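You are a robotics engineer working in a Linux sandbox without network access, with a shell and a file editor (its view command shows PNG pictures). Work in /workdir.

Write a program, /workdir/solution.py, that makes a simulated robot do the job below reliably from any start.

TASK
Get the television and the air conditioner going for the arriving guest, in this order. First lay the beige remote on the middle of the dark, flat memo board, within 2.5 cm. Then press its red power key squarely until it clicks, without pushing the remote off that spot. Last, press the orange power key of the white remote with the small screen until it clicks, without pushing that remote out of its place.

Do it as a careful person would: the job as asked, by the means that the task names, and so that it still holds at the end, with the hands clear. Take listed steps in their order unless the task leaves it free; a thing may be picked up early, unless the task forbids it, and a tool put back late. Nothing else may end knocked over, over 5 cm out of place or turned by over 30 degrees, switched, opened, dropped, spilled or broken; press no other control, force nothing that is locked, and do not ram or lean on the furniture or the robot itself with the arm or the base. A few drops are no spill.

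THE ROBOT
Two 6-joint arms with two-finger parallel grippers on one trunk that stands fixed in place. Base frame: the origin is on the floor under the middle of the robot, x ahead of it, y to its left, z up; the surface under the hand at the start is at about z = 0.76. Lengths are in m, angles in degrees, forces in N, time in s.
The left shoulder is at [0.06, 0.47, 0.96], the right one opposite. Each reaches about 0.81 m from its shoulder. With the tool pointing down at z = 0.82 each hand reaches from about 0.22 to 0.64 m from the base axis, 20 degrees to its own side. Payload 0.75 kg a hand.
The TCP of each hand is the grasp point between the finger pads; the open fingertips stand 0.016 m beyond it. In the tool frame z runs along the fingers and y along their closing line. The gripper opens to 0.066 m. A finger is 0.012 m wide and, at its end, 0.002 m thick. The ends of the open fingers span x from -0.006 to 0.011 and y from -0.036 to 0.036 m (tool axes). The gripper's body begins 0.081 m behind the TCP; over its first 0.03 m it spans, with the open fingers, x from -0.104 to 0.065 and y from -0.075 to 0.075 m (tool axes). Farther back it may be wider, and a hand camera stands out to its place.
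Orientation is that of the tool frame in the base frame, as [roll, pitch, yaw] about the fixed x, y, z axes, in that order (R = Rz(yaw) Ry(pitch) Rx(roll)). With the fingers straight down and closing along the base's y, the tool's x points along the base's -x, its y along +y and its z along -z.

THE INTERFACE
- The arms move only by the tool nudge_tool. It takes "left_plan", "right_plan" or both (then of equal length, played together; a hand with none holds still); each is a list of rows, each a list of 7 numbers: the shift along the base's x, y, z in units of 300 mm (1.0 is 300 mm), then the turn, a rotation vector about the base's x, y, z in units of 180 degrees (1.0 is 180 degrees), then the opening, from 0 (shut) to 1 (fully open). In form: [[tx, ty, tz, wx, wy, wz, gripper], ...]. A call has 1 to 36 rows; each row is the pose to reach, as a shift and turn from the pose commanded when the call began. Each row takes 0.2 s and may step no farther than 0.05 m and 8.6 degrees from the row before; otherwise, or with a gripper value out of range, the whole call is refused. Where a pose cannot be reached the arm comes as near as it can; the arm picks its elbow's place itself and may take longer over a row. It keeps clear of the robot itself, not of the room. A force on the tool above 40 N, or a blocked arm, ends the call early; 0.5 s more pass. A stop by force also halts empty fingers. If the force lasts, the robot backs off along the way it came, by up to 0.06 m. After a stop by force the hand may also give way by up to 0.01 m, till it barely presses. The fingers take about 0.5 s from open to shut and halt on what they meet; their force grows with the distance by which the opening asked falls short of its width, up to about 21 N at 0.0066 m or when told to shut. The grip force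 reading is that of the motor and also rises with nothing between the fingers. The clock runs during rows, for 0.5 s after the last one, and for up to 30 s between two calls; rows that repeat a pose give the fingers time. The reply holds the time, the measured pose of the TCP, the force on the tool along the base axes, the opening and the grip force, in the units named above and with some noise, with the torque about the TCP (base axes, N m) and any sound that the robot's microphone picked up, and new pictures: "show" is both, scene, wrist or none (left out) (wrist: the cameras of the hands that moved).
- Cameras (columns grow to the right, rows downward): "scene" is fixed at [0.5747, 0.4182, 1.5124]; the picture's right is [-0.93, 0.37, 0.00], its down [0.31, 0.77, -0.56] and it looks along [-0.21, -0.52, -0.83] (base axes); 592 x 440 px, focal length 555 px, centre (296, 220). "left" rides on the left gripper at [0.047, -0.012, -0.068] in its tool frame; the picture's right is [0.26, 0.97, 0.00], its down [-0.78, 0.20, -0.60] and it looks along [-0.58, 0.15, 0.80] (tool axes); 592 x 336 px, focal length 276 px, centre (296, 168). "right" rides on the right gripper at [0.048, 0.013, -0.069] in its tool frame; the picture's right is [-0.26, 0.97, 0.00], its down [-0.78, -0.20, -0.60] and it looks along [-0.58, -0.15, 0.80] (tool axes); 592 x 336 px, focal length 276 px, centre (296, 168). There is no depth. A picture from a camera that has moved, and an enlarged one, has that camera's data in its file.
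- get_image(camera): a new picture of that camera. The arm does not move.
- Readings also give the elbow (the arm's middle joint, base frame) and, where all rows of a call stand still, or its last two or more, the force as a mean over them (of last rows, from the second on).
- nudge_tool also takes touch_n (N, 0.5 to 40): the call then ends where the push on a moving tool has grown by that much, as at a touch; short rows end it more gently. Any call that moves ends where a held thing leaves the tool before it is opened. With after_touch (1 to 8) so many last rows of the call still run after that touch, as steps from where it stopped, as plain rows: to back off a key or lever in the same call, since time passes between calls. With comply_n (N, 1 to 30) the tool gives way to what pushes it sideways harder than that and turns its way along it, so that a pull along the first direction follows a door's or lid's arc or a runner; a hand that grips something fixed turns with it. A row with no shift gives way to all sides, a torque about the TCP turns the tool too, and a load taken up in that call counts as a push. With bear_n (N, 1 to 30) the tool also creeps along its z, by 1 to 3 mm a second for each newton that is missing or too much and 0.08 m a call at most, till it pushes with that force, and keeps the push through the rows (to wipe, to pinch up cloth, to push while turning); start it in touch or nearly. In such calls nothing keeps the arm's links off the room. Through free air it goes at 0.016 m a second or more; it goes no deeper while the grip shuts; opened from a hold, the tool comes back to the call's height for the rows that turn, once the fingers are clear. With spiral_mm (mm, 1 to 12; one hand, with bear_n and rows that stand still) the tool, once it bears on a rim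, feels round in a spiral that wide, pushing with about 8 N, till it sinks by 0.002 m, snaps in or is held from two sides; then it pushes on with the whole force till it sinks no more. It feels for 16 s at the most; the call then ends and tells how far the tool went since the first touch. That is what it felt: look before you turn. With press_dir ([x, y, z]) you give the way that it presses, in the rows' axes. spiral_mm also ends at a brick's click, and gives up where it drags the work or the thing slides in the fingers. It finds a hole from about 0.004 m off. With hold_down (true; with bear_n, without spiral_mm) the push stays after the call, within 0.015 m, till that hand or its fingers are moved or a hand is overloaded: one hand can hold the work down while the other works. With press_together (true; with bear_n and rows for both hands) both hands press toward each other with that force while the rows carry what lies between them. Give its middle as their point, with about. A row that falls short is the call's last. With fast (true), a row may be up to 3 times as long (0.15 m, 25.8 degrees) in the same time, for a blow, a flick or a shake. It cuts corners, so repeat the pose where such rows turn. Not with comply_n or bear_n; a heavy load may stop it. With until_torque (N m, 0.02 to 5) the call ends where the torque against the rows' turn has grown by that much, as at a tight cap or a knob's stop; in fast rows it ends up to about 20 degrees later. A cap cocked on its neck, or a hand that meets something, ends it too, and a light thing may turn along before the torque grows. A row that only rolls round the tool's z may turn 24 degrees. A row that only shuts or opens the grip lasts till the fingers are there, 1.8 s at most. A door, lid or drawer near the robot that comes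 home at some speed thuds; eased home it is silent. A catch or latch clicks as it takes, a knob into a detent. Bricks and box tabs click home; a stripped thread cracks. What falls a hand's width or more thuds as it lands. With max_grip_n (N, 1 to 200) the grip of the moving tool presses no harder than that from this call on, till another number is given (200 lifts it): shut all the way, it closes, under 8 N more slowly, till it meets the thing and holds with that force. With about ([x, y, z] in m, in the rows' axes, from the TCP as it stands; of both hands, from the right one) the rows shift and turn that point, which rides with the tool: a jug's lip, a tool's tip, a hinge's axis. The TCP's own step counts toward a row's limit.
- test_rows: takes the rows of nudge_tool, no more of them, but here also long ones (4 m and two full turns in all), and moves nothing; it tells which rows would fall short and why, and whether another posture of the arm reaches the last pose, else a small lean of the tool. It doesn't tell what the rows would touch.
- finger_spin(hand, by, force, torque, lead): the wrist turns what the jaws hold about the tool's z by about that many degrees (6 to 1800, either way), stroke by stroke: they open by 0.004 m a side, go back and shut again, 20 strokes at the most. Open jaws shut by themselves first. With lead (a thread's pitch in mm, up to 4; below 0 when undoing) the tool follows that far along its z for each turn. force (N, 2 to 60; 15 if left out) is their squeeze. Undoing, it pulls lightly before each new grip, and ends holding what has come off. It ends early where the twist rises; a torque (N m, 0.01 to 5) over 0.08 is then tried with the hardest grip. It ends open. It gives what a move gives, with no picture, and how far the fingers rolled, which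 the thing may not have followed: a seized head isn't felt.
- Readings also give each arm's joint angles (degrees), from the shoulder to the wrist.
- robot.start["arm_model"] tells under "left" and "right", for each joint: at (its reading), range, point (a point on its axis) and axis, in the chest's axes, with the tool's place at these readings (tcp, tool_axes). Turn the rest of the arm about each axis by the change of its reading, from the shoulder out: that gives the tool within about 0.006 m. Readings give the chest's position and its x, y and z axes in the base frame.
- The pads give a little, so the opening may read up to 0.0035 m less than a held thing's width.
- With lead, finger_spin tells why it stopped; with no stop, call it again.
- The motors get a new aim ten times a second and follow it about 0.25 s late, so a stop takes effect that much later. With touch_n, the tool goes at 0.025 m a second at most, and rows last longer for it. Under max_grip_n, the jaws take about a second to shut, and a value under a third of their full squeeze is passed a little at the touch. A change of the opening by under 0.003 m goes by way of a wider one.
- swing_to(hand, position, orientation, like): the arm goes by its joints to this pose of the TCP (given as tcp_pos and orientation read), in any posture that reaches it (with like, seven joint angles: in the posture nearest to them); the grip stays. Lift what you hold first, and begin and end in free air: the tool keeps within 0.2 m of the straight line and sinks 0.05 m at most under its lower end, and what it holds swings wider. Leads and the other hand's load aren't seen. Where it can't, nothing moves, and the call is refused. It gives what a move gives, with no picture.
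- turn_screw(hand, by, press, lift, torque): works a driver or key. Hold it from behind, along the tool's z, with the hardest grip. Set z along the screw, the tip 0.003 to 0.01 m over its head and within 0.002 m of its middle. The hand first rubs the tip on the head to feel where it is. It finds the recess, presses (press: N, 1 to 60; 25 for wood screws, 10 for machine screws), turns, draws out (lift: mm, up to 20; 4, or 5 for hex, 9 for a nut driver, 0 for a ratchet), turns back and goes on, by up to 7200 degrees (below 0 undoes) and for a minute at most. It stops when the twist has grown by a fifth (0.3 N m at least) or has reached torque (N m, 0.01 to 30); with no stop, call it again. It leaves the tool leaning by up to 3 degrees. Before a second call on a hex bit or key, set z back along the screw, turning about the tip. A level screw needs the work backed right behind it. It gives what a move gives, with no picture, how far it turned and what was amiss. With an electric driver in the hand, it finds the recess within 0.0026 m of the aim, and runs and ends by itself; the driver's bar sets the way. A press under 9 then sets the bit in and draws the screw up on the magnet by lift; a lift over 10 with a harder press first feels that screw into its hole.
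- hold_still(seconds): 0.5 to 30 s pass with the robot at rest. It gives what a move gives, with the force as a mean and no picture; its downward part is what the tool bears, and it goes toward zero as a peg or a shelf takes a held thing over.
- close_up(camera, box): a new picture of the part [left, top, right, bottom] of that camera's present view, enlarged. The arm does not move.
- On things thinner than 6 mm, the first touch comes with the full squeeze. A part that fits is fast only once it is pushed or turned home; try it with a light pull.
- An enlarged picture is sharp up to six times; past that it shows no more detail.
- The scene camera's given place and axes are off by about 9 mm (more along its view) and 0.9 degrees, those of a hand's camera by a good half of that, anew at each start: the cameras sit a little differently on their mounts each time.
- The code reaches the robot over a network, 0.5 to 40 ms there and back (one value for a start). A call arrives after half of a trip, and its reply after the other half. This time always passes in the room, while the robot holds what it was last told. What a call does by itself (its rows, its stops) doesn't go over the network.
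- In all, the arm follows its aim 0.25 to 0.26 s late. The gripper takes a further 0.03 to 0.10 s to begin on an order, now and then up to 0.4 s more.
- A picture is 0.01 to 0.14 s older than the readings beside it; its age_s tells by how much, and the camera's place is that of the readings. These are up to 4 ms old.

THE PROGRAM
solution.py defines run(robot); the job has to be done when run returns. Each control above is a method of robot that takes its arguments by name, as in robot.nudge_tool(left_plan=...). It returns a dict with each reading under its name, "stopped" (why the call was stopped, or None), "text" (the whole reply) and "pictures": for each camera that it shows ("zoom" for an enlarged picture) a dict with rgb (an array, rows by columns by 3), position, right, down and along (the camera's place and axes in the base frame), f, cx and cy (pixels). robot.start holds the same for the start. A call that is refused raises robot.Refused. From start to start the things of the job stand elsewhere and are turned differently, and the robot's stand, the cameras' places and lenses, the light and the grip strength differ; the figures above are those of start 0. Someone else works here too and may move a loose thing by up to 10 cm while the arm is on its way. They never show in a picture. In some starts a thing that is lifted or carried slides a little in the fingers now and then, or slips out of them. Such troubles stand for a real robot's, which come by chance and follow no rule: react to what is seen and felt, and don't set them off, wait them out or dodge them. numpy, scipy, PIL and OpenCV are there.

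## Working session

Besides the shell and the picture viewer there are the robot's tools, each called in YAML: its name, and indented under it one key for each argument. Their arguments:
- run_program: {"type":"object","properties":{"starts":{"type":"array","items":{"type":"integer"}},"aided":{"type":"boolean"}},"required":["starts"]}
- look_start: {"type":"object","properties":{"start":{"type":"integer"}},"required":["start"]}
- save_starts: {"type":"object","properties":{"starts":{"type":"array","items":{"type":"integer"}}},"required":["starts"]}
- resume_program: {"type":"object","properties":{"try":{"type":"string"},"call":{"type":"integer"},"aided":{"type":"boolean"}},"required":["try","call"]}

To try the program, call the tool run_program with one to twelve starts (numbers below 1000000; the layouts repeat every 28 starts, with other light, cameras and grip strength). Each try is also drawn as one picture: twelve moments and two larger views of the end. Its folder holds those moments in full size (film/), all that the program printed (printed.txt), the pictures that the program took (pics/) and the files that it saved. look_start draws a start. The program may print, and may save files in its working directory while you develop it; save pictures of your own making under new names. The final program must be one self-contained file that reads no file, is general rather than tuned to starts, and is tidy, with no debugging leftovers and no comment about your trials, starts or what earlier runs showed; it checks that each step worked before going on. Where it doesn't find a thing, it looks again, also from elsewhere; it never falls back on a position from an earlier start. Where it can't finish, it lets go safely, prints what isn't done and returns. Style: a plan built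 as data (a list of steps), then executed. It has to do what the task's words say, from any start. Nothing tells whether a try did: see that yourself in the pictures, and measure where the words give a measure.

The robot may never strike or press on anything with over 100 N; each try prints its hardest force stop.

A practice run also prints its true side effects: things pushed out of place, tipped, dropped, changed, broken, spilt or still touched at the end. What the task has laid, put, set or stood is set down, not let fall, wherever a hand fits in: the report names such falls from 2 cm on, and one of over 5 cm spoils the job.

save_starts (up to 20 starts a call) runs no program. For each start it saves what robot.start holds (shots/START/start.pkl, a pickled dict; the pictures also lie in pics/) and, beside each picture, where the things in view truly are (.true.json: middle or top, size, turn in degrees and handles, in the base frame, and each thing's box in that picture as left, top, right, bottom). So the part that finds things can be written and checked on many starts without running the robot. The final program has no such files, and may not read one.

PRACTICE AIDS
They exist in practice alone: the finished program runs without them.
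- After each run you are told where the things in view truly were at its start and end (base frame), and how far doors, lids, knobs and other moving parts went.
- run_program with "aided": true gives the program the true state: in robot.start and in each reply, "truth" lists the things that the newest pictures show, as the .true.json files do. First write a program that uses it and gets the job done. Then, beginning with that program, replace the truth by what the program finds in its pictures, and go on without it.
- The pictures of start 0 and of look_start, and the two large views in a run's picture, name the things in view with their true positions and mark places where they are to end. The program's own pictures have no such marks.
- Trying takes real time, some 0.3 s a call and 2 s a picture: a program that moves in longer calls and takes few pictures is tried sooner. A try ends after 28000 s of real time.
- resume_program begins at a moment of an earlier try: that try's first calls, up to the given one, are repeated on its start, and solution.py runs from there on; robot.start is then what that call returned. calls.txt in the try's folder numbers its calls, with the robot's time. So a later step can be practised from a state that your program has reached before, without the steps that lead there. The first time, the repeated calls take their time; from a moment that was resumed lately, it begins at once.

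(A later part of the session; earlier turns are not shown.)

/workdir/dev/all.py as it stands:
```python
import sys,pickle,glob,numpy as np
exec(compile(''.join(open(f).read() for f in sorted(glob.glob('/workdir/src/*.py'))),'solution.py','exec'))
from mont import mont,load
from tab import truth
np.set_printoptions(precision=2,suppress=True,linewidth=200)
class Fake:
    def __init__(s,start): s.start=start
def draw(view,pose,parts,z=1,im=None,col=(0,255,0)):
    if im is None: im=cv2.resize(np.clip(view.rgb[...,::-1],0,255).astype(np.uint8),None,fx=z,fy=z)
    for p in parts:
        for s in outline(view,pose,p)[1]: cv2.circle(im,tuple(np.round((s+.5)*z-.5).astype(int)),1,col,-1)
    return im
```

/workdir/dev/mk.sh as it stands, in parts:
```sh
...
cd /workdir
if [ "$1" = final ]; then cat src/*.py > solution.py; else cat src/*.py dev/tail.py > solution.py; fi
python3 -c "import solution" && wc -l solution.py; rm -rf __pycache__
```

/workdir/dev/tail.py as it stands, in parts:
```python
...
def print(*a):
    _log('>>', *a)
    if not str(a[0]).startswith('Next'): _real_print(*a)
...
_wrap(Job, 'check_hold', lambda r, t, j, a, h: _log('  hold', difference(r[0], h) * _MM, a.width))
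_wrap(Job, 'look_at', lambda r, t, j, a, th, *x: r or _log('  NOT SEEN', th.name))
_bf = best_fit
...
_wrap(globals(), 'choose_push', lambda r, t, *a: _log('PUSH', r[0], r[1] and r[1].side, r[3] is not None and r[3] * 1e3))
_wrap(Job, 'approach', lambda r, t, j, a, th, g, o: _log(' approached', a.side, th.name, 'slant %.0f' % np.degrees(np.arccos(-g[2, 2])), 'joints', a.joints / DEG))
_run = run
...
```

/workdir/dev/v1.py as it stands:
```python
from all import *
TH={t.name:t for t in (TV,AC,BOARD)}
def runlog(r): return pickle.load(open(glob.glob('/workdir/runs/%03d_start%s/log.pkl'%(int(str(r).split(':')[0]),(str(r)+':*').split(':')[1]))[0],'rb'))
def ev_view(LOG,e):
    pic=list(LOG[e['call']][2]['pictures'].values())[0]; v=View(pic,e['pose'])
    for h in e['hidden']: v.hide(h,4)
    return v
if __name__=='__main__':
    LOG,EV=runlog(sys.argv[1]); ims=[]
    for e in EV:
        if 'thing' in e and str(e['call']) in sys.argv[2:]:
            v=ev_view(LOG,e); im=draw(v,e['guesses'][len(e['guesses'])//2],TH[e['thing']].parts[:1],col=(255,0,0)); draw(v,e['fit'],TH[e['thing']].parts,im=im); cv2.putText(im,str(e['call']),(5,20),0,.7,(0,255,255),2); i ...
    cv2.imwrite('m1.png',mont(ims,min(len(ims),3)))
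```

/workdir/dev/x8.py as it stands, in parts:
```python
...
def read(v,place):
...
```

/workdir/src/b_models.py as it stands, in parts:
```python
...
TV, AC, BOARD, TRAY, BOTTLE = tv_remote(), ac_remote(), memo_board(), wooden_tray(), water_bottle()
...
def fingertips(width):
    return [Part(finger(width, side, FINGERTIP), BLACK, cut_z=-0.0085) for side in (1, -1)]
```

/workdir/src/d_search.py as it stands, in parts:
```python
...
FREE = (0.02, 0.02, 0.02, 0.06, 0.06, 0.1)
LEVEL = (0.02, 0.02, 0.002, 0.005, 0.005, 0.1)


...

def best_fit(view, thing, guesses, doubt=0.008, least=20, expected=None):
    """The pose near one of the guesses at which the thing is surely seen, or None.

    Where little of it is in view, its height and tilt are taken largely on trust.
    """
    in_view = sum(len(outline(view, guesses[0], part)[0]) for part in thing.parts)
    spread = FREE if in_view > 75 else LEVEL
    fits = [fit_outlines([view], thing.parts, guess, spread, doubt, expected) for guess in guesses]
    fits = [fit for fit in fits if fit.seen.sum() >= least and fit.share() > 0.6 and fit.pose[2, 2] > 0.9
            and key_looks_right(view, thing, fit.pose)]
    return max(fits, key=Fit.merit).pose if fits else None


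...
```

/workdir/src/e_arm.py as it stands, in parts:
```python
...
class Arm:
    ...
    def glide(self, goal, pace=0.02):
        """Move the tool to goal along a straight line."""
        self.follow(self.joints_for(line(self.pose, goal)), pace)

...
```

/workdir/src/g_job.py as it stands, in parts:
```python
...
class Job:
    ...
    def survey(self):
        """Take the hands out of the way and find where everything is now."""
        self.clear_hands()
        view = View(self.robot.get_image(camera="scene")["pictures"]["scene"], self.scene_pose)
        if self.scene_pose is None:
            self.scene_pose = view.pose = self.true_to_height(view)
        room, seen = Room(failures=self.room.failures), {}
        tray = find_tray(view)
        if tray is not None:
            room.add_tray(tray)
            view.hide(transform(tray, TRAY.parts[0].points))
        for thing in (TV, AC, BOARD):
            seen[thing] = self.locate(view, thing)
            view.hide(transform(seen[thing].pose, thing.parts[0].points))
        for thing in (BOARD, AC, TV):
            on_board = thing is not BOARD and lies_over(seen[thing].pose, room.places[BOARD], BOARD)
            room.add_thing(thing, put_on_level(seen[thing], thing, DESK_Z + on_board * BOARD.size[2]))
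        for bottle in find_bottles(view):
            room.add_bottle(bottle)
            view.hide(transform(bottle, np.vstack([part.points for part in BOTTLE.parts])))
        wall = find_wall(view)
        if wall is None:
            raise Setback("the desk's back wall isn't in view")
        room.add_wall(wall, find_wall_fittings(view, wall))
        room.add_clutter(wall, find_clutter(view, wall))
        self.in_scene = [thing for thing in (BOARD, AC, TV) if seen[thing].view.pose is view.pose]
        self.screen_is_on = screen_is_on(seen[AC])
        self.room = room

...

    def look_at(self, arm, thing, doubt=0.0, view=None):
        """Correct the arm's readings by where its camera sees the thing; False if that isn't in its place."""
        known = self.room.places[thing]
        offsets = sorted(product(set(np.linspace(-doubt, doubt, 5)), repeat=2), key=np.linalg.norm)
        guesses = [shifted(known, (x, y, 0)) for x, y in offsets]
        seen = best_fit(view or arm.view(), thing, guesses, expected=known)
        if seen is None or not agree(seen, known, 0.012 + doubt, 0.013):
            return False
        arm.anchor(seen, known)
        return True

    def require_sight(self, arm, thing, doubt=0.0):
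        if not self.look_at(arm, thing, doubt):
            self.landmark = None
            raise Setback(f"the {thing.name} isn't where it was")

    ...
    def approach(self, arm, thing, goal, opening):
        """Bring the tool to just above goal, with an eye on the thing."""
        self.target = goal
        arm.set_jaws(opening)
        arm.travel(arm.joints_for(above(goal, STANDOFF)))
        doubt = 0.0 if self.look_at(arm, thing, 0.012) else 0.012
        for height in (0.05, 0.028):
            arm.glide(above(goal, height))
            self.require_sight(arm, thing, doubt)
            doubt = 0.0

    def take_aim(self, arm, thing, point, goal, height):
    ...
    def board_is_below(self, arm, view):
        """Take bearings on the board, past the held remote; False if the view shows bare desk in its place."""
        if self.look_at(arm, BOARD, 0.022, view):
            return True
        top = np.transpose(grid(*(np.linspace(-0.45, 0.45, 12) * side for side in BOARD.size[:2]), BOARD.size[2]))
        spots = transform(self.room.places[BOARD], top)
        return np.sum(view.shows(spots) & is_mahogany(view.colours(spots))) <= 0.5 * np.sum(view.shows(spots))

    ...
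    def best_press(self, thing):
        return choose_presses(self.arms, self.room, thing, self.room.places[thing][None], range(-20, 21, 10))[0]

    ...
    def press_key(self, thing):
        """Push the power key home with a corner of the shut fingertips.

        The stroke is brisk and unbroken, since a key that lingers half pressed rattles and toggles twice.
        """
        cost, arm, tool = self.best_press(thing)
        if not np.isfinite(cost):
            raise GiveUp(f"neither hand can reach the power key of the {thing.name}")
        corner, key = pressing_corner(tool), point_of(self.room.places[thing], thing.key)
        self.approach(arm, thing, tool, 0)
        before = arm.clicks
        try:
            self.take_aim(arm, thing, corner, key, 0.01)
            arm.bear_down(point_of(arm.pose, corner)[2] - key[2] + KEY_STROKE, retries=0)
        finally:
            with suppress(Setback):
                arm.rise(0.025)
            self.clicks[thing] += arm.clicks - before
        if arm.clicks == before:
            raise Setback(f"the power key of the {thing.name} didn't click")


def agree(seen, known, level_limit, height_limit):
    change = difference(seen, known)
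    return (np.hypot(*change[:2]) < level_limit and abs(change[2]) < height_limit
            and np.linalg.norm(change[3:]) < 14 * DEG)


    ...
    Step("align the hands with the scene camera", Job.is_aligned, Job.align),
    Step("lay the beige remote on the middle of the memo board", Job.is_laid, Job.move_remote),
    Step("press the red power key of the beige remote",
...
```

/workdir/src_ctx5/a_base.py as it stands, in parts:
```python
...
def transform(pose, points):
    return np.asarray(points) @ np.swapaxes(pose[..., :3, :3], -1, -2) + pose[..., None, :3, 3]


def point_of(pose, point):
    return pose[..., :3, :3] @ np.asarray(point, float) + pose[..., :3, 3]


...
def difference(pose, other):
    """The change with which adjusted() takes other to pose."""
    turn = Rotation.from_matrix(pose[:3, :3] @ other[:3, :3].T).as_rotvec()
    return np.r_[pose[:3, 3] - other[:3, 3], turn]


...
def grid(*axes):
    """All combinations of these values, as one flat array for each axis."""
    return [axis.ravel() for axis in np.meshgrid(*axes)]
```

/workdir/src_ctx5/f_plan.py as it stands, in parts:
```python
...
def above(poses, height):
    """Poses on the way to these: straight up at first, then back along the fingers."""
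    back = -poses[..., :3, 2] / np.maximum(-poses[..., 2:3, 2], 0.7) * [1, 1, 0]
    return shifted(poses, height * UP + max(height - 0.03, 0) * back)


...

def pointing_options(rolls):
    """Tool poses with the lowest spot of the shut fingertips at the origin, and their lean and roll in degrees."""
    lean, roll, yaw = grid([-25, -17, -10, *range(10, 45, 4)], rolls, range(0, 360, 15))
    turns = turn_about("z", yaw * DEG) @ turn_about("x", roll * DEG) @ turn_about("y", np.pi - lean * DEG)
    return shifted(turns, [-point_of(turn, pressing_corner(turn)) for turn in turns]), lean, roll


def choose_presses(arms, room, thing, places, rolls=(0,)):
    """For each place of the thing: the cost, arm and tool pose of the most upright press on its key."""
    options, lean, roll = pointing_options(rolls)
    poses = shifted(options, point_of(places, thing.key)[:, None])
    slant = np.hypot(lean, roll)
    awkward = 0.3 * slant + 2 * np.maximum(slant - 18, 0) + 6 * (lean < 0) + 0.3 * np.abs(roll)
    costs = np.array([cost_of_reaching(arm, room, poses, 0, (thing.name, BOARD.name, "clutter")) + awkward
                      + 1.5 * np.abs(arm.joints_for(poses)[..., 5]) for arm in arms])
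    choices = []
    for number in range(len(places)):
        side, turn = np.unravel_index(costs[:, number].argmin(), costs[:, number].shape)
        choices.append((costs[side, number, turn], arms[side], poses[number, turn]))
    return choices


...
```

View /workdir/dev/m1.png

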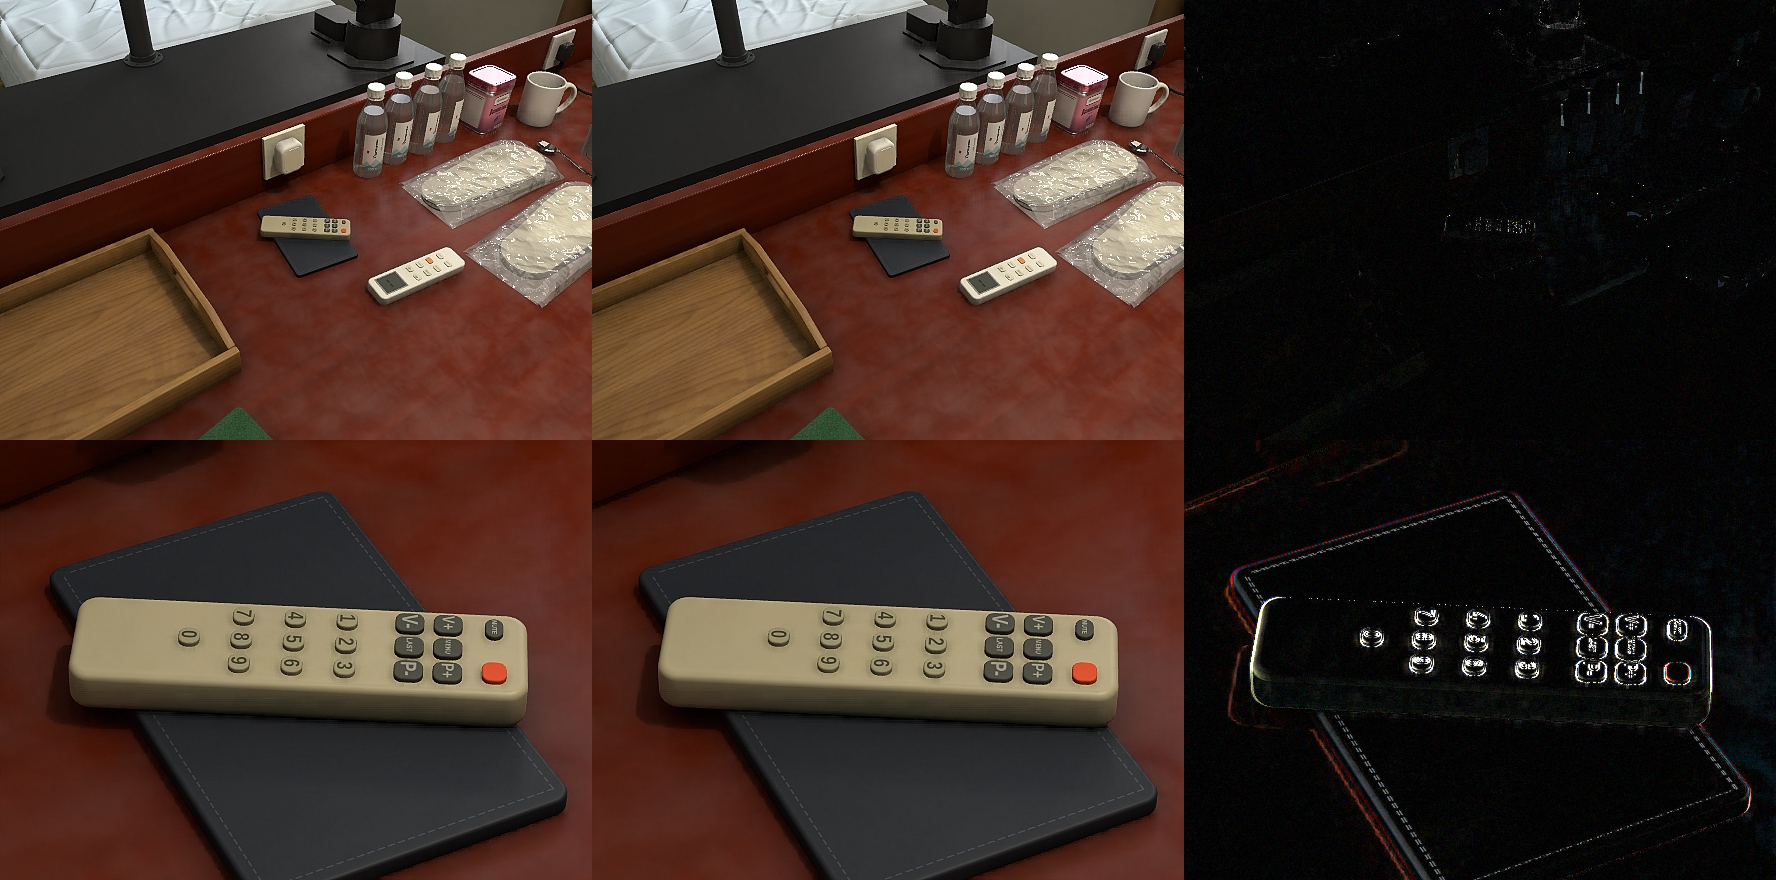

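```bash
cd /workdir/dev; sed -n '/\[21 40\] PUSH/,/\[29/p' ../runs/023_start51/log.txt | cut -c1-160; sed -n '/\[50 113\] PUSH/,/\[57/p' ../runs/023_start51/log.txt | cut -c1-160; python3 v1.py 23:51 24 26 28 54 56 83
```

```text
[21 40] PUSH 18.890372837371483 right [ 0.1 25.   0. ]
[21 40]   jaws right 0.066 0.0661
[23 65]   travel right err [ 1.6 -0.5  1.  -0.1 -0.3 -0.2] F [-20.9 -13.3   0.2]
[24 65]     fit beige remote OK 1.00/99
[24 65]   anchor right [ 1.3  2.9 -1.2  4.7 -0.4  0.3] shift [-1.2 -1.4  7.9] bias [-1.2  1.4 -3.5]
[25 68]   glide err [-0.2  0.4  3.7  0.2 -0.5 -0.2] F [23.6 13.8 -3.4]
[26 68]     fit beige remote OK 0.88/80
[26 68]   anchor right [ 7.   8.1 -9.3  6.2 -1.7 -0.3] shift [-5.1  0.8 23.7] bias [-7.5  2.9 -3.3]
[27 70]   glide err [-2.1  1.7 -2.4 -0.2  0.2  0.3] F [6.8 3.2 5.2]
[28 70]     fit beige remote NO 0.04/211
[28 70]   NOT SEEN beige remote
[28 70] >> Setback: the beige remote isn't where it was
[29 72]   rise [ 540.  -234.   840.6]
[50 113] PUSH 18.77634054721116 right [ 0.1 25.   0. ]
[50 113]   jaws right 0.066 0.0661
[53 141]   travel right err [-1.7  1.6 -0.6  0.4  0.2  0.1] F [-1.9 -2.7  4.1]
[54 141]     fit beige remote OK 0.86/56
[54 141]   anchor right [ 4.4  5.5 -4.   0.   0.  -0.2] shift [ -4.7 -14.1   8.5] bias [ 3.8  1.4 -3.3]
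[55 143]   glide err [-0.4  0.7  0.9  0.  -0.2  0.1] F [4.8 4.  5.3]
[56 143]     fit beige remote NO 0.49/146
[56 143]   NOT SEEN beige remote
[56 143] >> Setback: the beige remote isn't where it was
[57 144]   rise [ 533.  -232.5  867.6]
```

View /workdir/dev/m1.png

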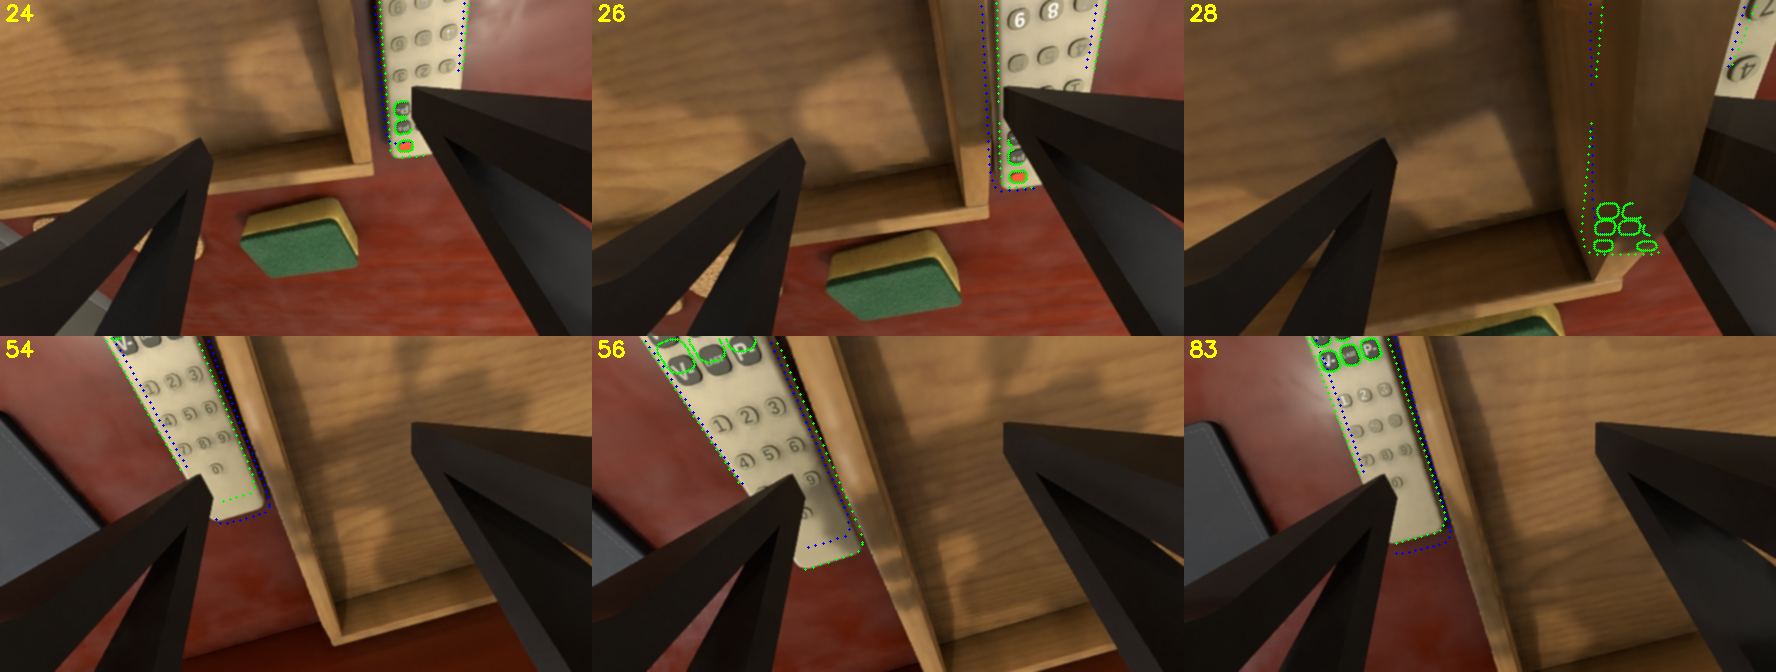

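```bash
cd /workdir/dev; cat > r1.py <<'E'
from v1 import *
import v1
G=best_fit.__globals__
np.set_printoptions(precision=1)
def replay(run,free):
    G['FREE']=free
    LOG,EV=runlog(run); C=np.eye(4); seq=[]; out=[]; last=-9
    for e in EV:
        if 'thing' not in e or LOG[e['call']][0]!='get_image' or e['thing']=='memo board' or len(e['guesses']) in (3,10): continue
        th=TH[e['thing']]; k=e['guesses'][0]
        if e['call']-last>12: seq=[]; out.append(seq); C=np.eye(4)
        last=e['call']
        e2=dict(e,pose=C@e['pose'],hidden=[transform(C,h) for h in e['hidden']]); v=ev_view(LOG,e2)
        p=best_fit(v,th,e['guesses'],expected=k)
        if p is not None and agree(p,k,.024,.013): C=k@np.linalg.inv(p)@C
        else: p=None
        if e['ok']: C=C@e['fit']@np.linalg.inv(k)
        tip=point_of(e['pose'],(0,0,.1)); near=point_of(k,np.clip(point_of(np.linalg.inv(k),tip),(-.063,-.02,.017),(.063,.02,.017)))
        seq.append((e['call'],e['ok'],p is not None,(point_of(C,near)-near)*1e3,np.degrees(Rotation.from_matrix(C[:3,:3]).as_rotvec()),None if p is None else np.degrees(np.linalg.norm(difference(p,k)[3:]))))
    return out
if __name__=='__main__':
    t=float(sys.argv[1])
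    for run in sys.argv[2:]:
        for seq in replay(run,(0.01,0.01,0.008,t,t,0.1)):
            s=seq[-1]; print(run,s[0],''.join('ab'[0] if a and b else 'N' if a else 'Y' if b else '-' for _,a,b,*_ in seq),s[3],s[4],' '.join('%.1f'%x[5] for x in seq if x[5] is not None))
E
(python3 r1.py 0.015 23:46 23:47 23:48 23:49 23:50 > /tmp/a.txt &  python3 r1.py 0.015 23:51 23:52 23:53 23:54 23:55 > /tmp/b.txt; wait); cat /tmp/a.txt /tmp/b.txt
```

```text
23:46 32 aaaa [ 0.  0. -0.] [-0. -0. -0.] 0.5 0.2 0.2 0.2
23:46 75 aaaa [-0.  0.  0.] [ 0.1 -0.   0. ] 1.1 0.3 1.3 0.3
23:46 138 aaaaaaaa [-0. -0. -0.] [ 0.   0.1 -0. ] 1.7 0.6 0.2 0.2 0.9 0.9 0.5 0.4
23:47 34 aaaa [ 0. -0. -0.] [-0. -0.  0.] 0.3 0.5 0.2 0.1
23:47 79 aaaa [-0.  0.  0.] [0.1 0.  0.1] 1.6 1.1 0.2 0.3
23:47 142 aaaaaaaaaaaa [-0.  0.  0.] [0. 0. 0.] 1.0 0.5 0.1 0.2 0.4 0.2 0.3 0.2 0.4 0.2 0.2 0.1
23:48 35 aaaa [-0.  0.  0.] [ 0.  0. -0.] 0.9 0.6 0.2 0.1
23:48 101 aaaaaaaa [-0.  0.  0.] [0. 0. 0.] 1.1 0.2 0.2 0.1 0.6 0.2 0.1 0.1
23:49 34 aaaaa [-0. -0. -0.] [ 0. -0.  0.] 2.0 0.8 0.7 0.4 0.2
23:49 55 aaaa [-0.1 -0.  -0. ] [ 0.1 -0.1  0.1] 1.3 0.3 0.9 0.9
23:49 124 aaaaaaaa [-0.  0.  0.] [ 0.  0. -0.] 1.6 0.4 0.2 0.1 0.9 0.1 0.2 0.1
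23:50 31 aaaa [-0.  0.  0.] [ 0. -0.  0.] 0.9 0.2 0.1 0.1
23:50 74 aaaa [ 0. -0. -0.] [ 0.  0. -0.] 1.0 0.2 0.1 0.0
23:50 95 aaaa [-0. -0. -0.] [-0. -0.  0.] 1.0 0.4 0.3 0.3
23:50 117 aaaa [-0. -0.  0.] [-0.  0.  0.] 0.6 0.2 0.4 0.4
23:50 138 aaaa [-0. -0.  0.] [-0.  0.  0.] 0.5 0.4 0.4 0.3
23:51 28 aa- [ 1.8 -0.7 -4.5] [10.1 -1.   1.5] 1.0 1.3
23:51 56 a- [ 0.1  0.  -0.1] [0. 0. 0.] 0.2
23:51 91 aaaa [ 0.1 -0.  -0.1] [0.2 0.1 0.1] 1.6 0.6 0.6 0.4
23:51 122 aaaa [-0.  0. -0.] [-0. -0.  0.] 1.6 0.4 0.2 0.1
23:51 192 aaaaaaaa [ 0. -0.  0.] [-0.1 -0.1  0. ] 1.6 0.7 0.4 0.2 0.6 0.5 0.3 0.2
23:52 32 NNNN [ 7.8 -1.9  0.6] [0.8 2.8 1.2] 
23:52 65 aaaa [-0.  0.  0.] [-0. -0.  0.] 1.0 0.6 0.3 0.2
23:52 112 aaaa [-0.2 -0.1 -0.3] [ 0.2 -0.6  0. ] 2.0 1.9 1.0 0.5
23:52 133 aaaa [-0.  0. -0.] [ 0.1  0.2 -0. ] 2.0 0.6 0.2 0.4
23:53 31 aaaa [ 0.  0. -0.] [-0. -0. -0.] 0.6 0.5 0.1 0.1
23:53 92 aaaaaaaa [-0.  0.  0.] [0.1 0.  0. ] 0.4 0.4 0.2 0.1 0.6 0.3 0.0 0.3
23:54 33 aaaa [-0.  0.  0.] [0. 0. 0.] 1.2 0.8 0.2 0.1
23:54 98 aaaaaaaaa [0. 0. 0.] [-0.3  0.2  0. ] 1.1 0.3 0.5 0.1 0.3 0.2 0.4 0.6 0.3
23:55 33 aaaa [-0. -0.  0.] [-0.  0.  0.] 0.5 0.6 0.6 0.1
23:55 75 aaaa [ 0. -0. -0.] [0. 0. 0.] 0.8 0.5 0.4 0.1
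23:55 117 aaaa [-0.  0. -0.] [0. 0. 0.] 0.4 0.4 0.1 0.2
23:55 159 aaaa [0. 0. 0.] [0. 0. 0.] 0.8 0.3 0.2 0.0
23:55 201 aaaa [ 0.  0. -0.] [0. 0. 0.] 1.3 0.5 0.2 0.2
23:55 228 aaaaaa [ 0. -0. -0.] [-0. -0.  0.] 1.0 0.4 0.2 0.0 0.1 0.2
```

```bash
cd /workdir/dev; sed -n '/\[21 41\] PUSH/,/\[53/p' ../runs/023_start52/log.txt | grep -v steer | cut -c1-200; python3 v1.py 23:52 24 25 26 27 28 29 30 31 32
```

```text
[21 41] PUSH 24.8851512792969 right [ 0. 15.  0.]
[21 41]   jaws right 0.066 0.066
[24 71]   travel right err [-1.6 -1.5 -0.5  0.2 -0.1  0. ] F [-6.2 -7.3  3.5]
[25 71]     fit beige remote OK 0.61/72
[25 71]   anchor right [ 6.  -0.2 -0.7  1.   1.8 -0.6] shift [-5.4 -8.8  2.3] bias [-1.7  1.6 -1.3]
[26 73]   glide err [ 0.5  1.   0.4  0.   0.  -0.1] F [-17.3 -15.1   2.5]
[27 73]     fit beige remote OK 0.89/167
[27 73]   anchor right [ 1.  -1.1  0.5 -0.4  1.8  1.4] shift [-10.   -7.5   0.6] bias [-1.3 -0.1 -2.7]
[28 74]   glide err [ 0.3  1.3  0.1 -0.1 -0.2  0.2] F [-20.6 -16.6   1.2]
[29 74]     fit beige remote OK 1.00/210
[29 74]   anchor right [-0.2  0.  -0.1  0.3 -0.7  0.4] shift [-9.6 -7.1  1.2] bias [-1.6  0.5 -3.1]
[29 74]  approached right beige remote slant 21 joints [  41.    66.9   38.4  -19.4   64.  -136. ]
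[31 77]   lineup [0.4 1.1 0. ] h 17.8 of 19
[32 77]     fit beige remote OK 1.00/214
[32 77]   anchor right [-0.2  0.3 -0.  -0.1 -0.1 -0. ] shift [-9.2 -7.5  1.2] bias [-1.5  0.6 -3.1]
[33 78]   bear 0.7 [ 554.8 -120.5  809.7] F [2.2 2.9 5.5]
[34 79]   bear 5.2 [ 554.1 -121.8  804.5] F [-3.2 -3.4  4.5]
[35 80]   bear 4.0 [ 553.3 -122.8  800.5] F [0.4 0.4 4.9]
[36 81]   bear 3.9 [ 553.1 -123.4  796.6] F [0.8 0.9 4.1]
[37 82]   bear 6.7 [ 550.9 -124.8  789.9] F [-21.  -18.1   2. ]
[38 83]   bear 0.3 [ 551.  -124.8  789.6] F [2.2 2.3 5.2]
[39 84]   bear 2.2 [ 550.8 -125.1  787.4] F [10.6 10.8  5.9]
[46 93]   rise [ 556.7 -104.3  818. ]
[47 95]   glide err [-0.8  0.9 -2.4  0.2 -0.2  0.3] F [20.2 18.  -4.2]
[49 104]   travel right err [-4.6  0.9  0.9  0.  -2.8 -0.1] F [8.9 1.3 6.2]
[51 104]     fit beige remote OK 0.99/401
[52 104]     fit white remote OK 0.89/546
[53 104]     fit memo board OK 1.00/140
```

View /workdir/dev/m1.png

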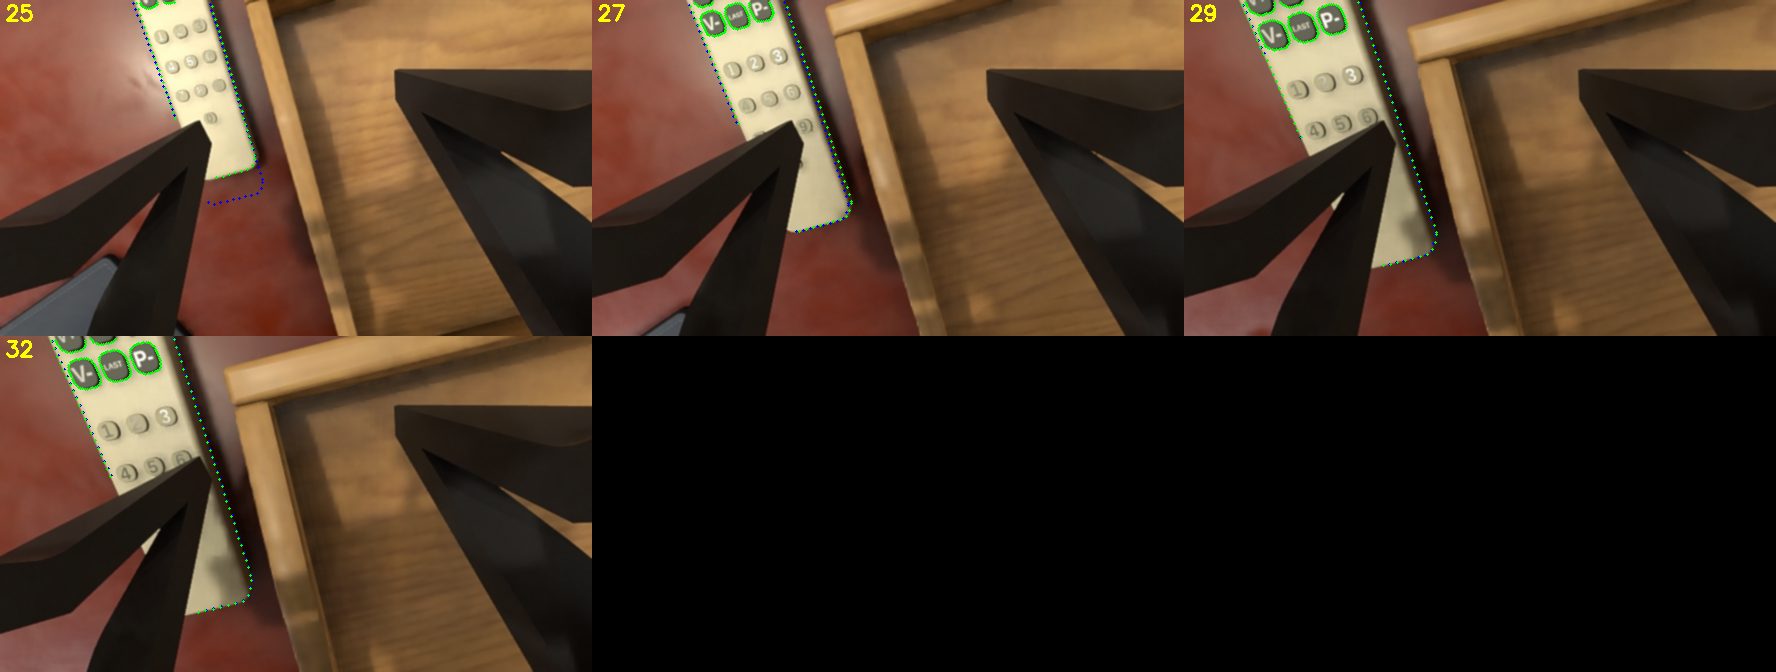

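```bash
cd /workdir; python3 - <<'E'
def sub(p,*pairs):
    s=open(p).read()
    for a,b in pairs:
        assert s.count(a)==1,(p,a,s.count(a))
        s=s.replace(a,b)
    open(p,'w').write(s)
sub('src/d_search.py',
("LEVEL = (0.02, 0.02, 0.002, 0.005, 0.005, 0.1)\n","STEADY = (0.01, 0.01, 0.008, 0.015, 0.015, 0.1)\nLEVEL = (0.02, 0.02, 0.002, 0.005, 0.005, 0.1)\n"),
("    spread = FREE if in_view > 75 else LEVEL\n","    spread = LEVEL if in_view <= 75 else FREE if expected is None else STEADY\n"))
sub('src/g_job.py',
('''    def require_sight(self, arm, thing, doubt=0.0):
        if not self.look_at(arm, thing, doubt):
''','''    def require_sight(self, arm, thing, doubts=(0.0,)):
        view = arm.view()
        if not any(self.look_at(arm, view, thing, doubt) for doubt in doubts):
'''),
("def look_at(self, arm, thing, doubt=0.0, view=None):","def look_at(self, arm, view, thing, doubt):"),
("best_fit(view or arm.view(), thing","best_fit(view, thing"),
('''        doubt = 0.0 if self.look_at(arm, thing, 0.012) else 0.012
        for height in (0.05, 0.028):
            arm.glide(above(goal, height))
            self.require_sight(arm, thing, doubt)
            doubt = 0.0
''','''        self.look_at(arm, arm.view(), thing, 0.012)
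        for height, doubts in ((0.05, (0.012,)), (0.028, (0.0, 0.012))):
            arm.glide(above(goal, height))
            self.require_sight(arm, thing, doubts)
'''),
("self.look_at(arm, BOARD, 0.022, view)","self.look_at(arm, view, BOARD, 0.022)"),
("self.room.places[thing][None], range(-20, 21, 10))[0]","self.room.places[thing][None])[0]"),
('''with a corner of the shut fingertips.

        The stroke is brisk and unbroken, since a key that lingers half pressed rattles and toggles twice.
''','''with the corner of one fingertip.

        The stroke is brisk and unbroken, since a key that lingers half pressed rattles and toggles twice.
'''))
sub('src/f_plan.py',
("def pointing_options(rolls):","def pointing_options():"),
("grid([-25, -17, -10, *range(10, 45, 4)], rolls, range(0, 360, 15))","grid((-17, -10, 10, 14, 18, 23, 29, 36, 42), (-21, -15, 0, 15, 21), range(0, 360, 15))"),
('''def choose_presses(arms, room, thing, places, rolls=(0,)):
    """For each place of the thing: the cost, arm and tool pose of the most upright press on its key."""
    options, lean, roll = pointing_options(rolls)
''','''def choose_presses(arms, room, thing, places):
    """For each place of the thing: the cost, arm and tool pose of the most upright press on its key.

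    Some roll is wanted, so that only one of the two fingers touches: a key rattles under both.
    """
    options, lean, roll = pointing_options()
'''),
("2 * np.maximum(slant - 18, 0) + 6 * (lean < 0) + 0.3 * np.abs(roll)","2 * np.maximum(slant - 19, 0) + 6 * (lean < 0) + 22 * (roll == 0)"))
sub('dev/tail.py',("lambda r, t, j, a, th, *x: r or","lambda r, t, j, a, v, th, *x: r or"),
("'slant %.0f' % np.degrees(np.arccos(-g[2, 2]))","'slant %.0f roll %.0f' % (np.degrees(np.arccos(-g[2, 2])), np.degrees(np.arcsin(g[2, 1])))"))
E
dev/mk.sh; cat dev/k1.py | head -30; ls dev
```

```text
1572 solution.py
from v1 import *
import time
res={'beige remote':[],'white remote':[]}; ims=[]
for d in sorted(glob.glob('/workdir/runs/02[01]_*')):
    LOG,EV=pickle.load(open(d+'/log.pkl','rb'))
    for e in EV:
        if 'thing' not in e: continue
        th=TH[e['thing']]; n=LOG[e['call']][0]
        if th.key is not None and e['ok']:
            v=ev_view(LOG,e); spots = transform(e['fit'], th.key + 0.002 * np.array([(0, 0, 0), (1, 0, 0), (-1, 0, 0), (0, 1, 0), (0, -1, 0)]))
            if v.shows(spots).all():
                c=v.colours(spots); res[th.name].append([np.median(hue(c)),np.median((c[:,0]-c[:,2])/(c[:,0]+c[:,2]+8)),np.median(redness(c)),np.median(c[:,0])])
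        if n=='get_image' and len(e['guesses'])==9 and (th is BOARD or not e['ok']):
            v=ev_view(LOG,e); known=np.mean(e['guesses'],0); doubt=0.022 if th is BOARD else 0.012; t=time.time()
            gs=[shifted(known,(x,y,0)) for x,y in sorted(product(set(np.linspace(-doubt, doubt, 5)), repeat=2), key=np.linalg.norm)]
            p=best_fit(v,th,gs); o=''
            if th is BOARD:
                top = np.transpose(grid(*(np.linspace(-0.45, 0.45, 12) * side for side in BOARD.size[:2]), BOARD.size[2])); spots=transform(known,top)
                o='maho %d/%d'%(np.sum(v.shows(spots) & is_mahogany(v.colours(spots))),np.sum(v.shows(spots)))
            print(d[-11:],e['call'],th.name,e['ok'],'old',(difference(e['fit'],known)[:3]*1e3).round(),'new',None if p is None else (difference(p,known)*([1e3]*3+[57]*3)).round(),o,'%.1fs'%(time.time()-t))
for k,v in res.items(): print(k,len(v),np.percentile(v,[0,1,5,50,95,99,100],axis=0).T)
D.pkl
__pycache__
all.py
b1.py
c1.py
ex.py
fr.py
g1.py
g2.py
g3.py
g4.py
g5.py
g6.py
geo.py
grip.py
j1.py
j2.py
k1.py
k2.py
kin.py
m1.png
m2.png
mk.sh
mm.py
mont.py
p1.py
p1a.txt
p1b.txt
p2.py
p3.py
r1.py
rec.py
rect.py
s1.py
s2.py
s3.py
s3a.txt
s3b.txt
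s4.py
s5.py
s6.py
scr.py
sm.py
tab.py
tail.py
tail_press.py
tip.py
v1.py
x1.py
x2.py
x3.py
x4.py
x5.py
x6.py
x7.py
x8.py
```

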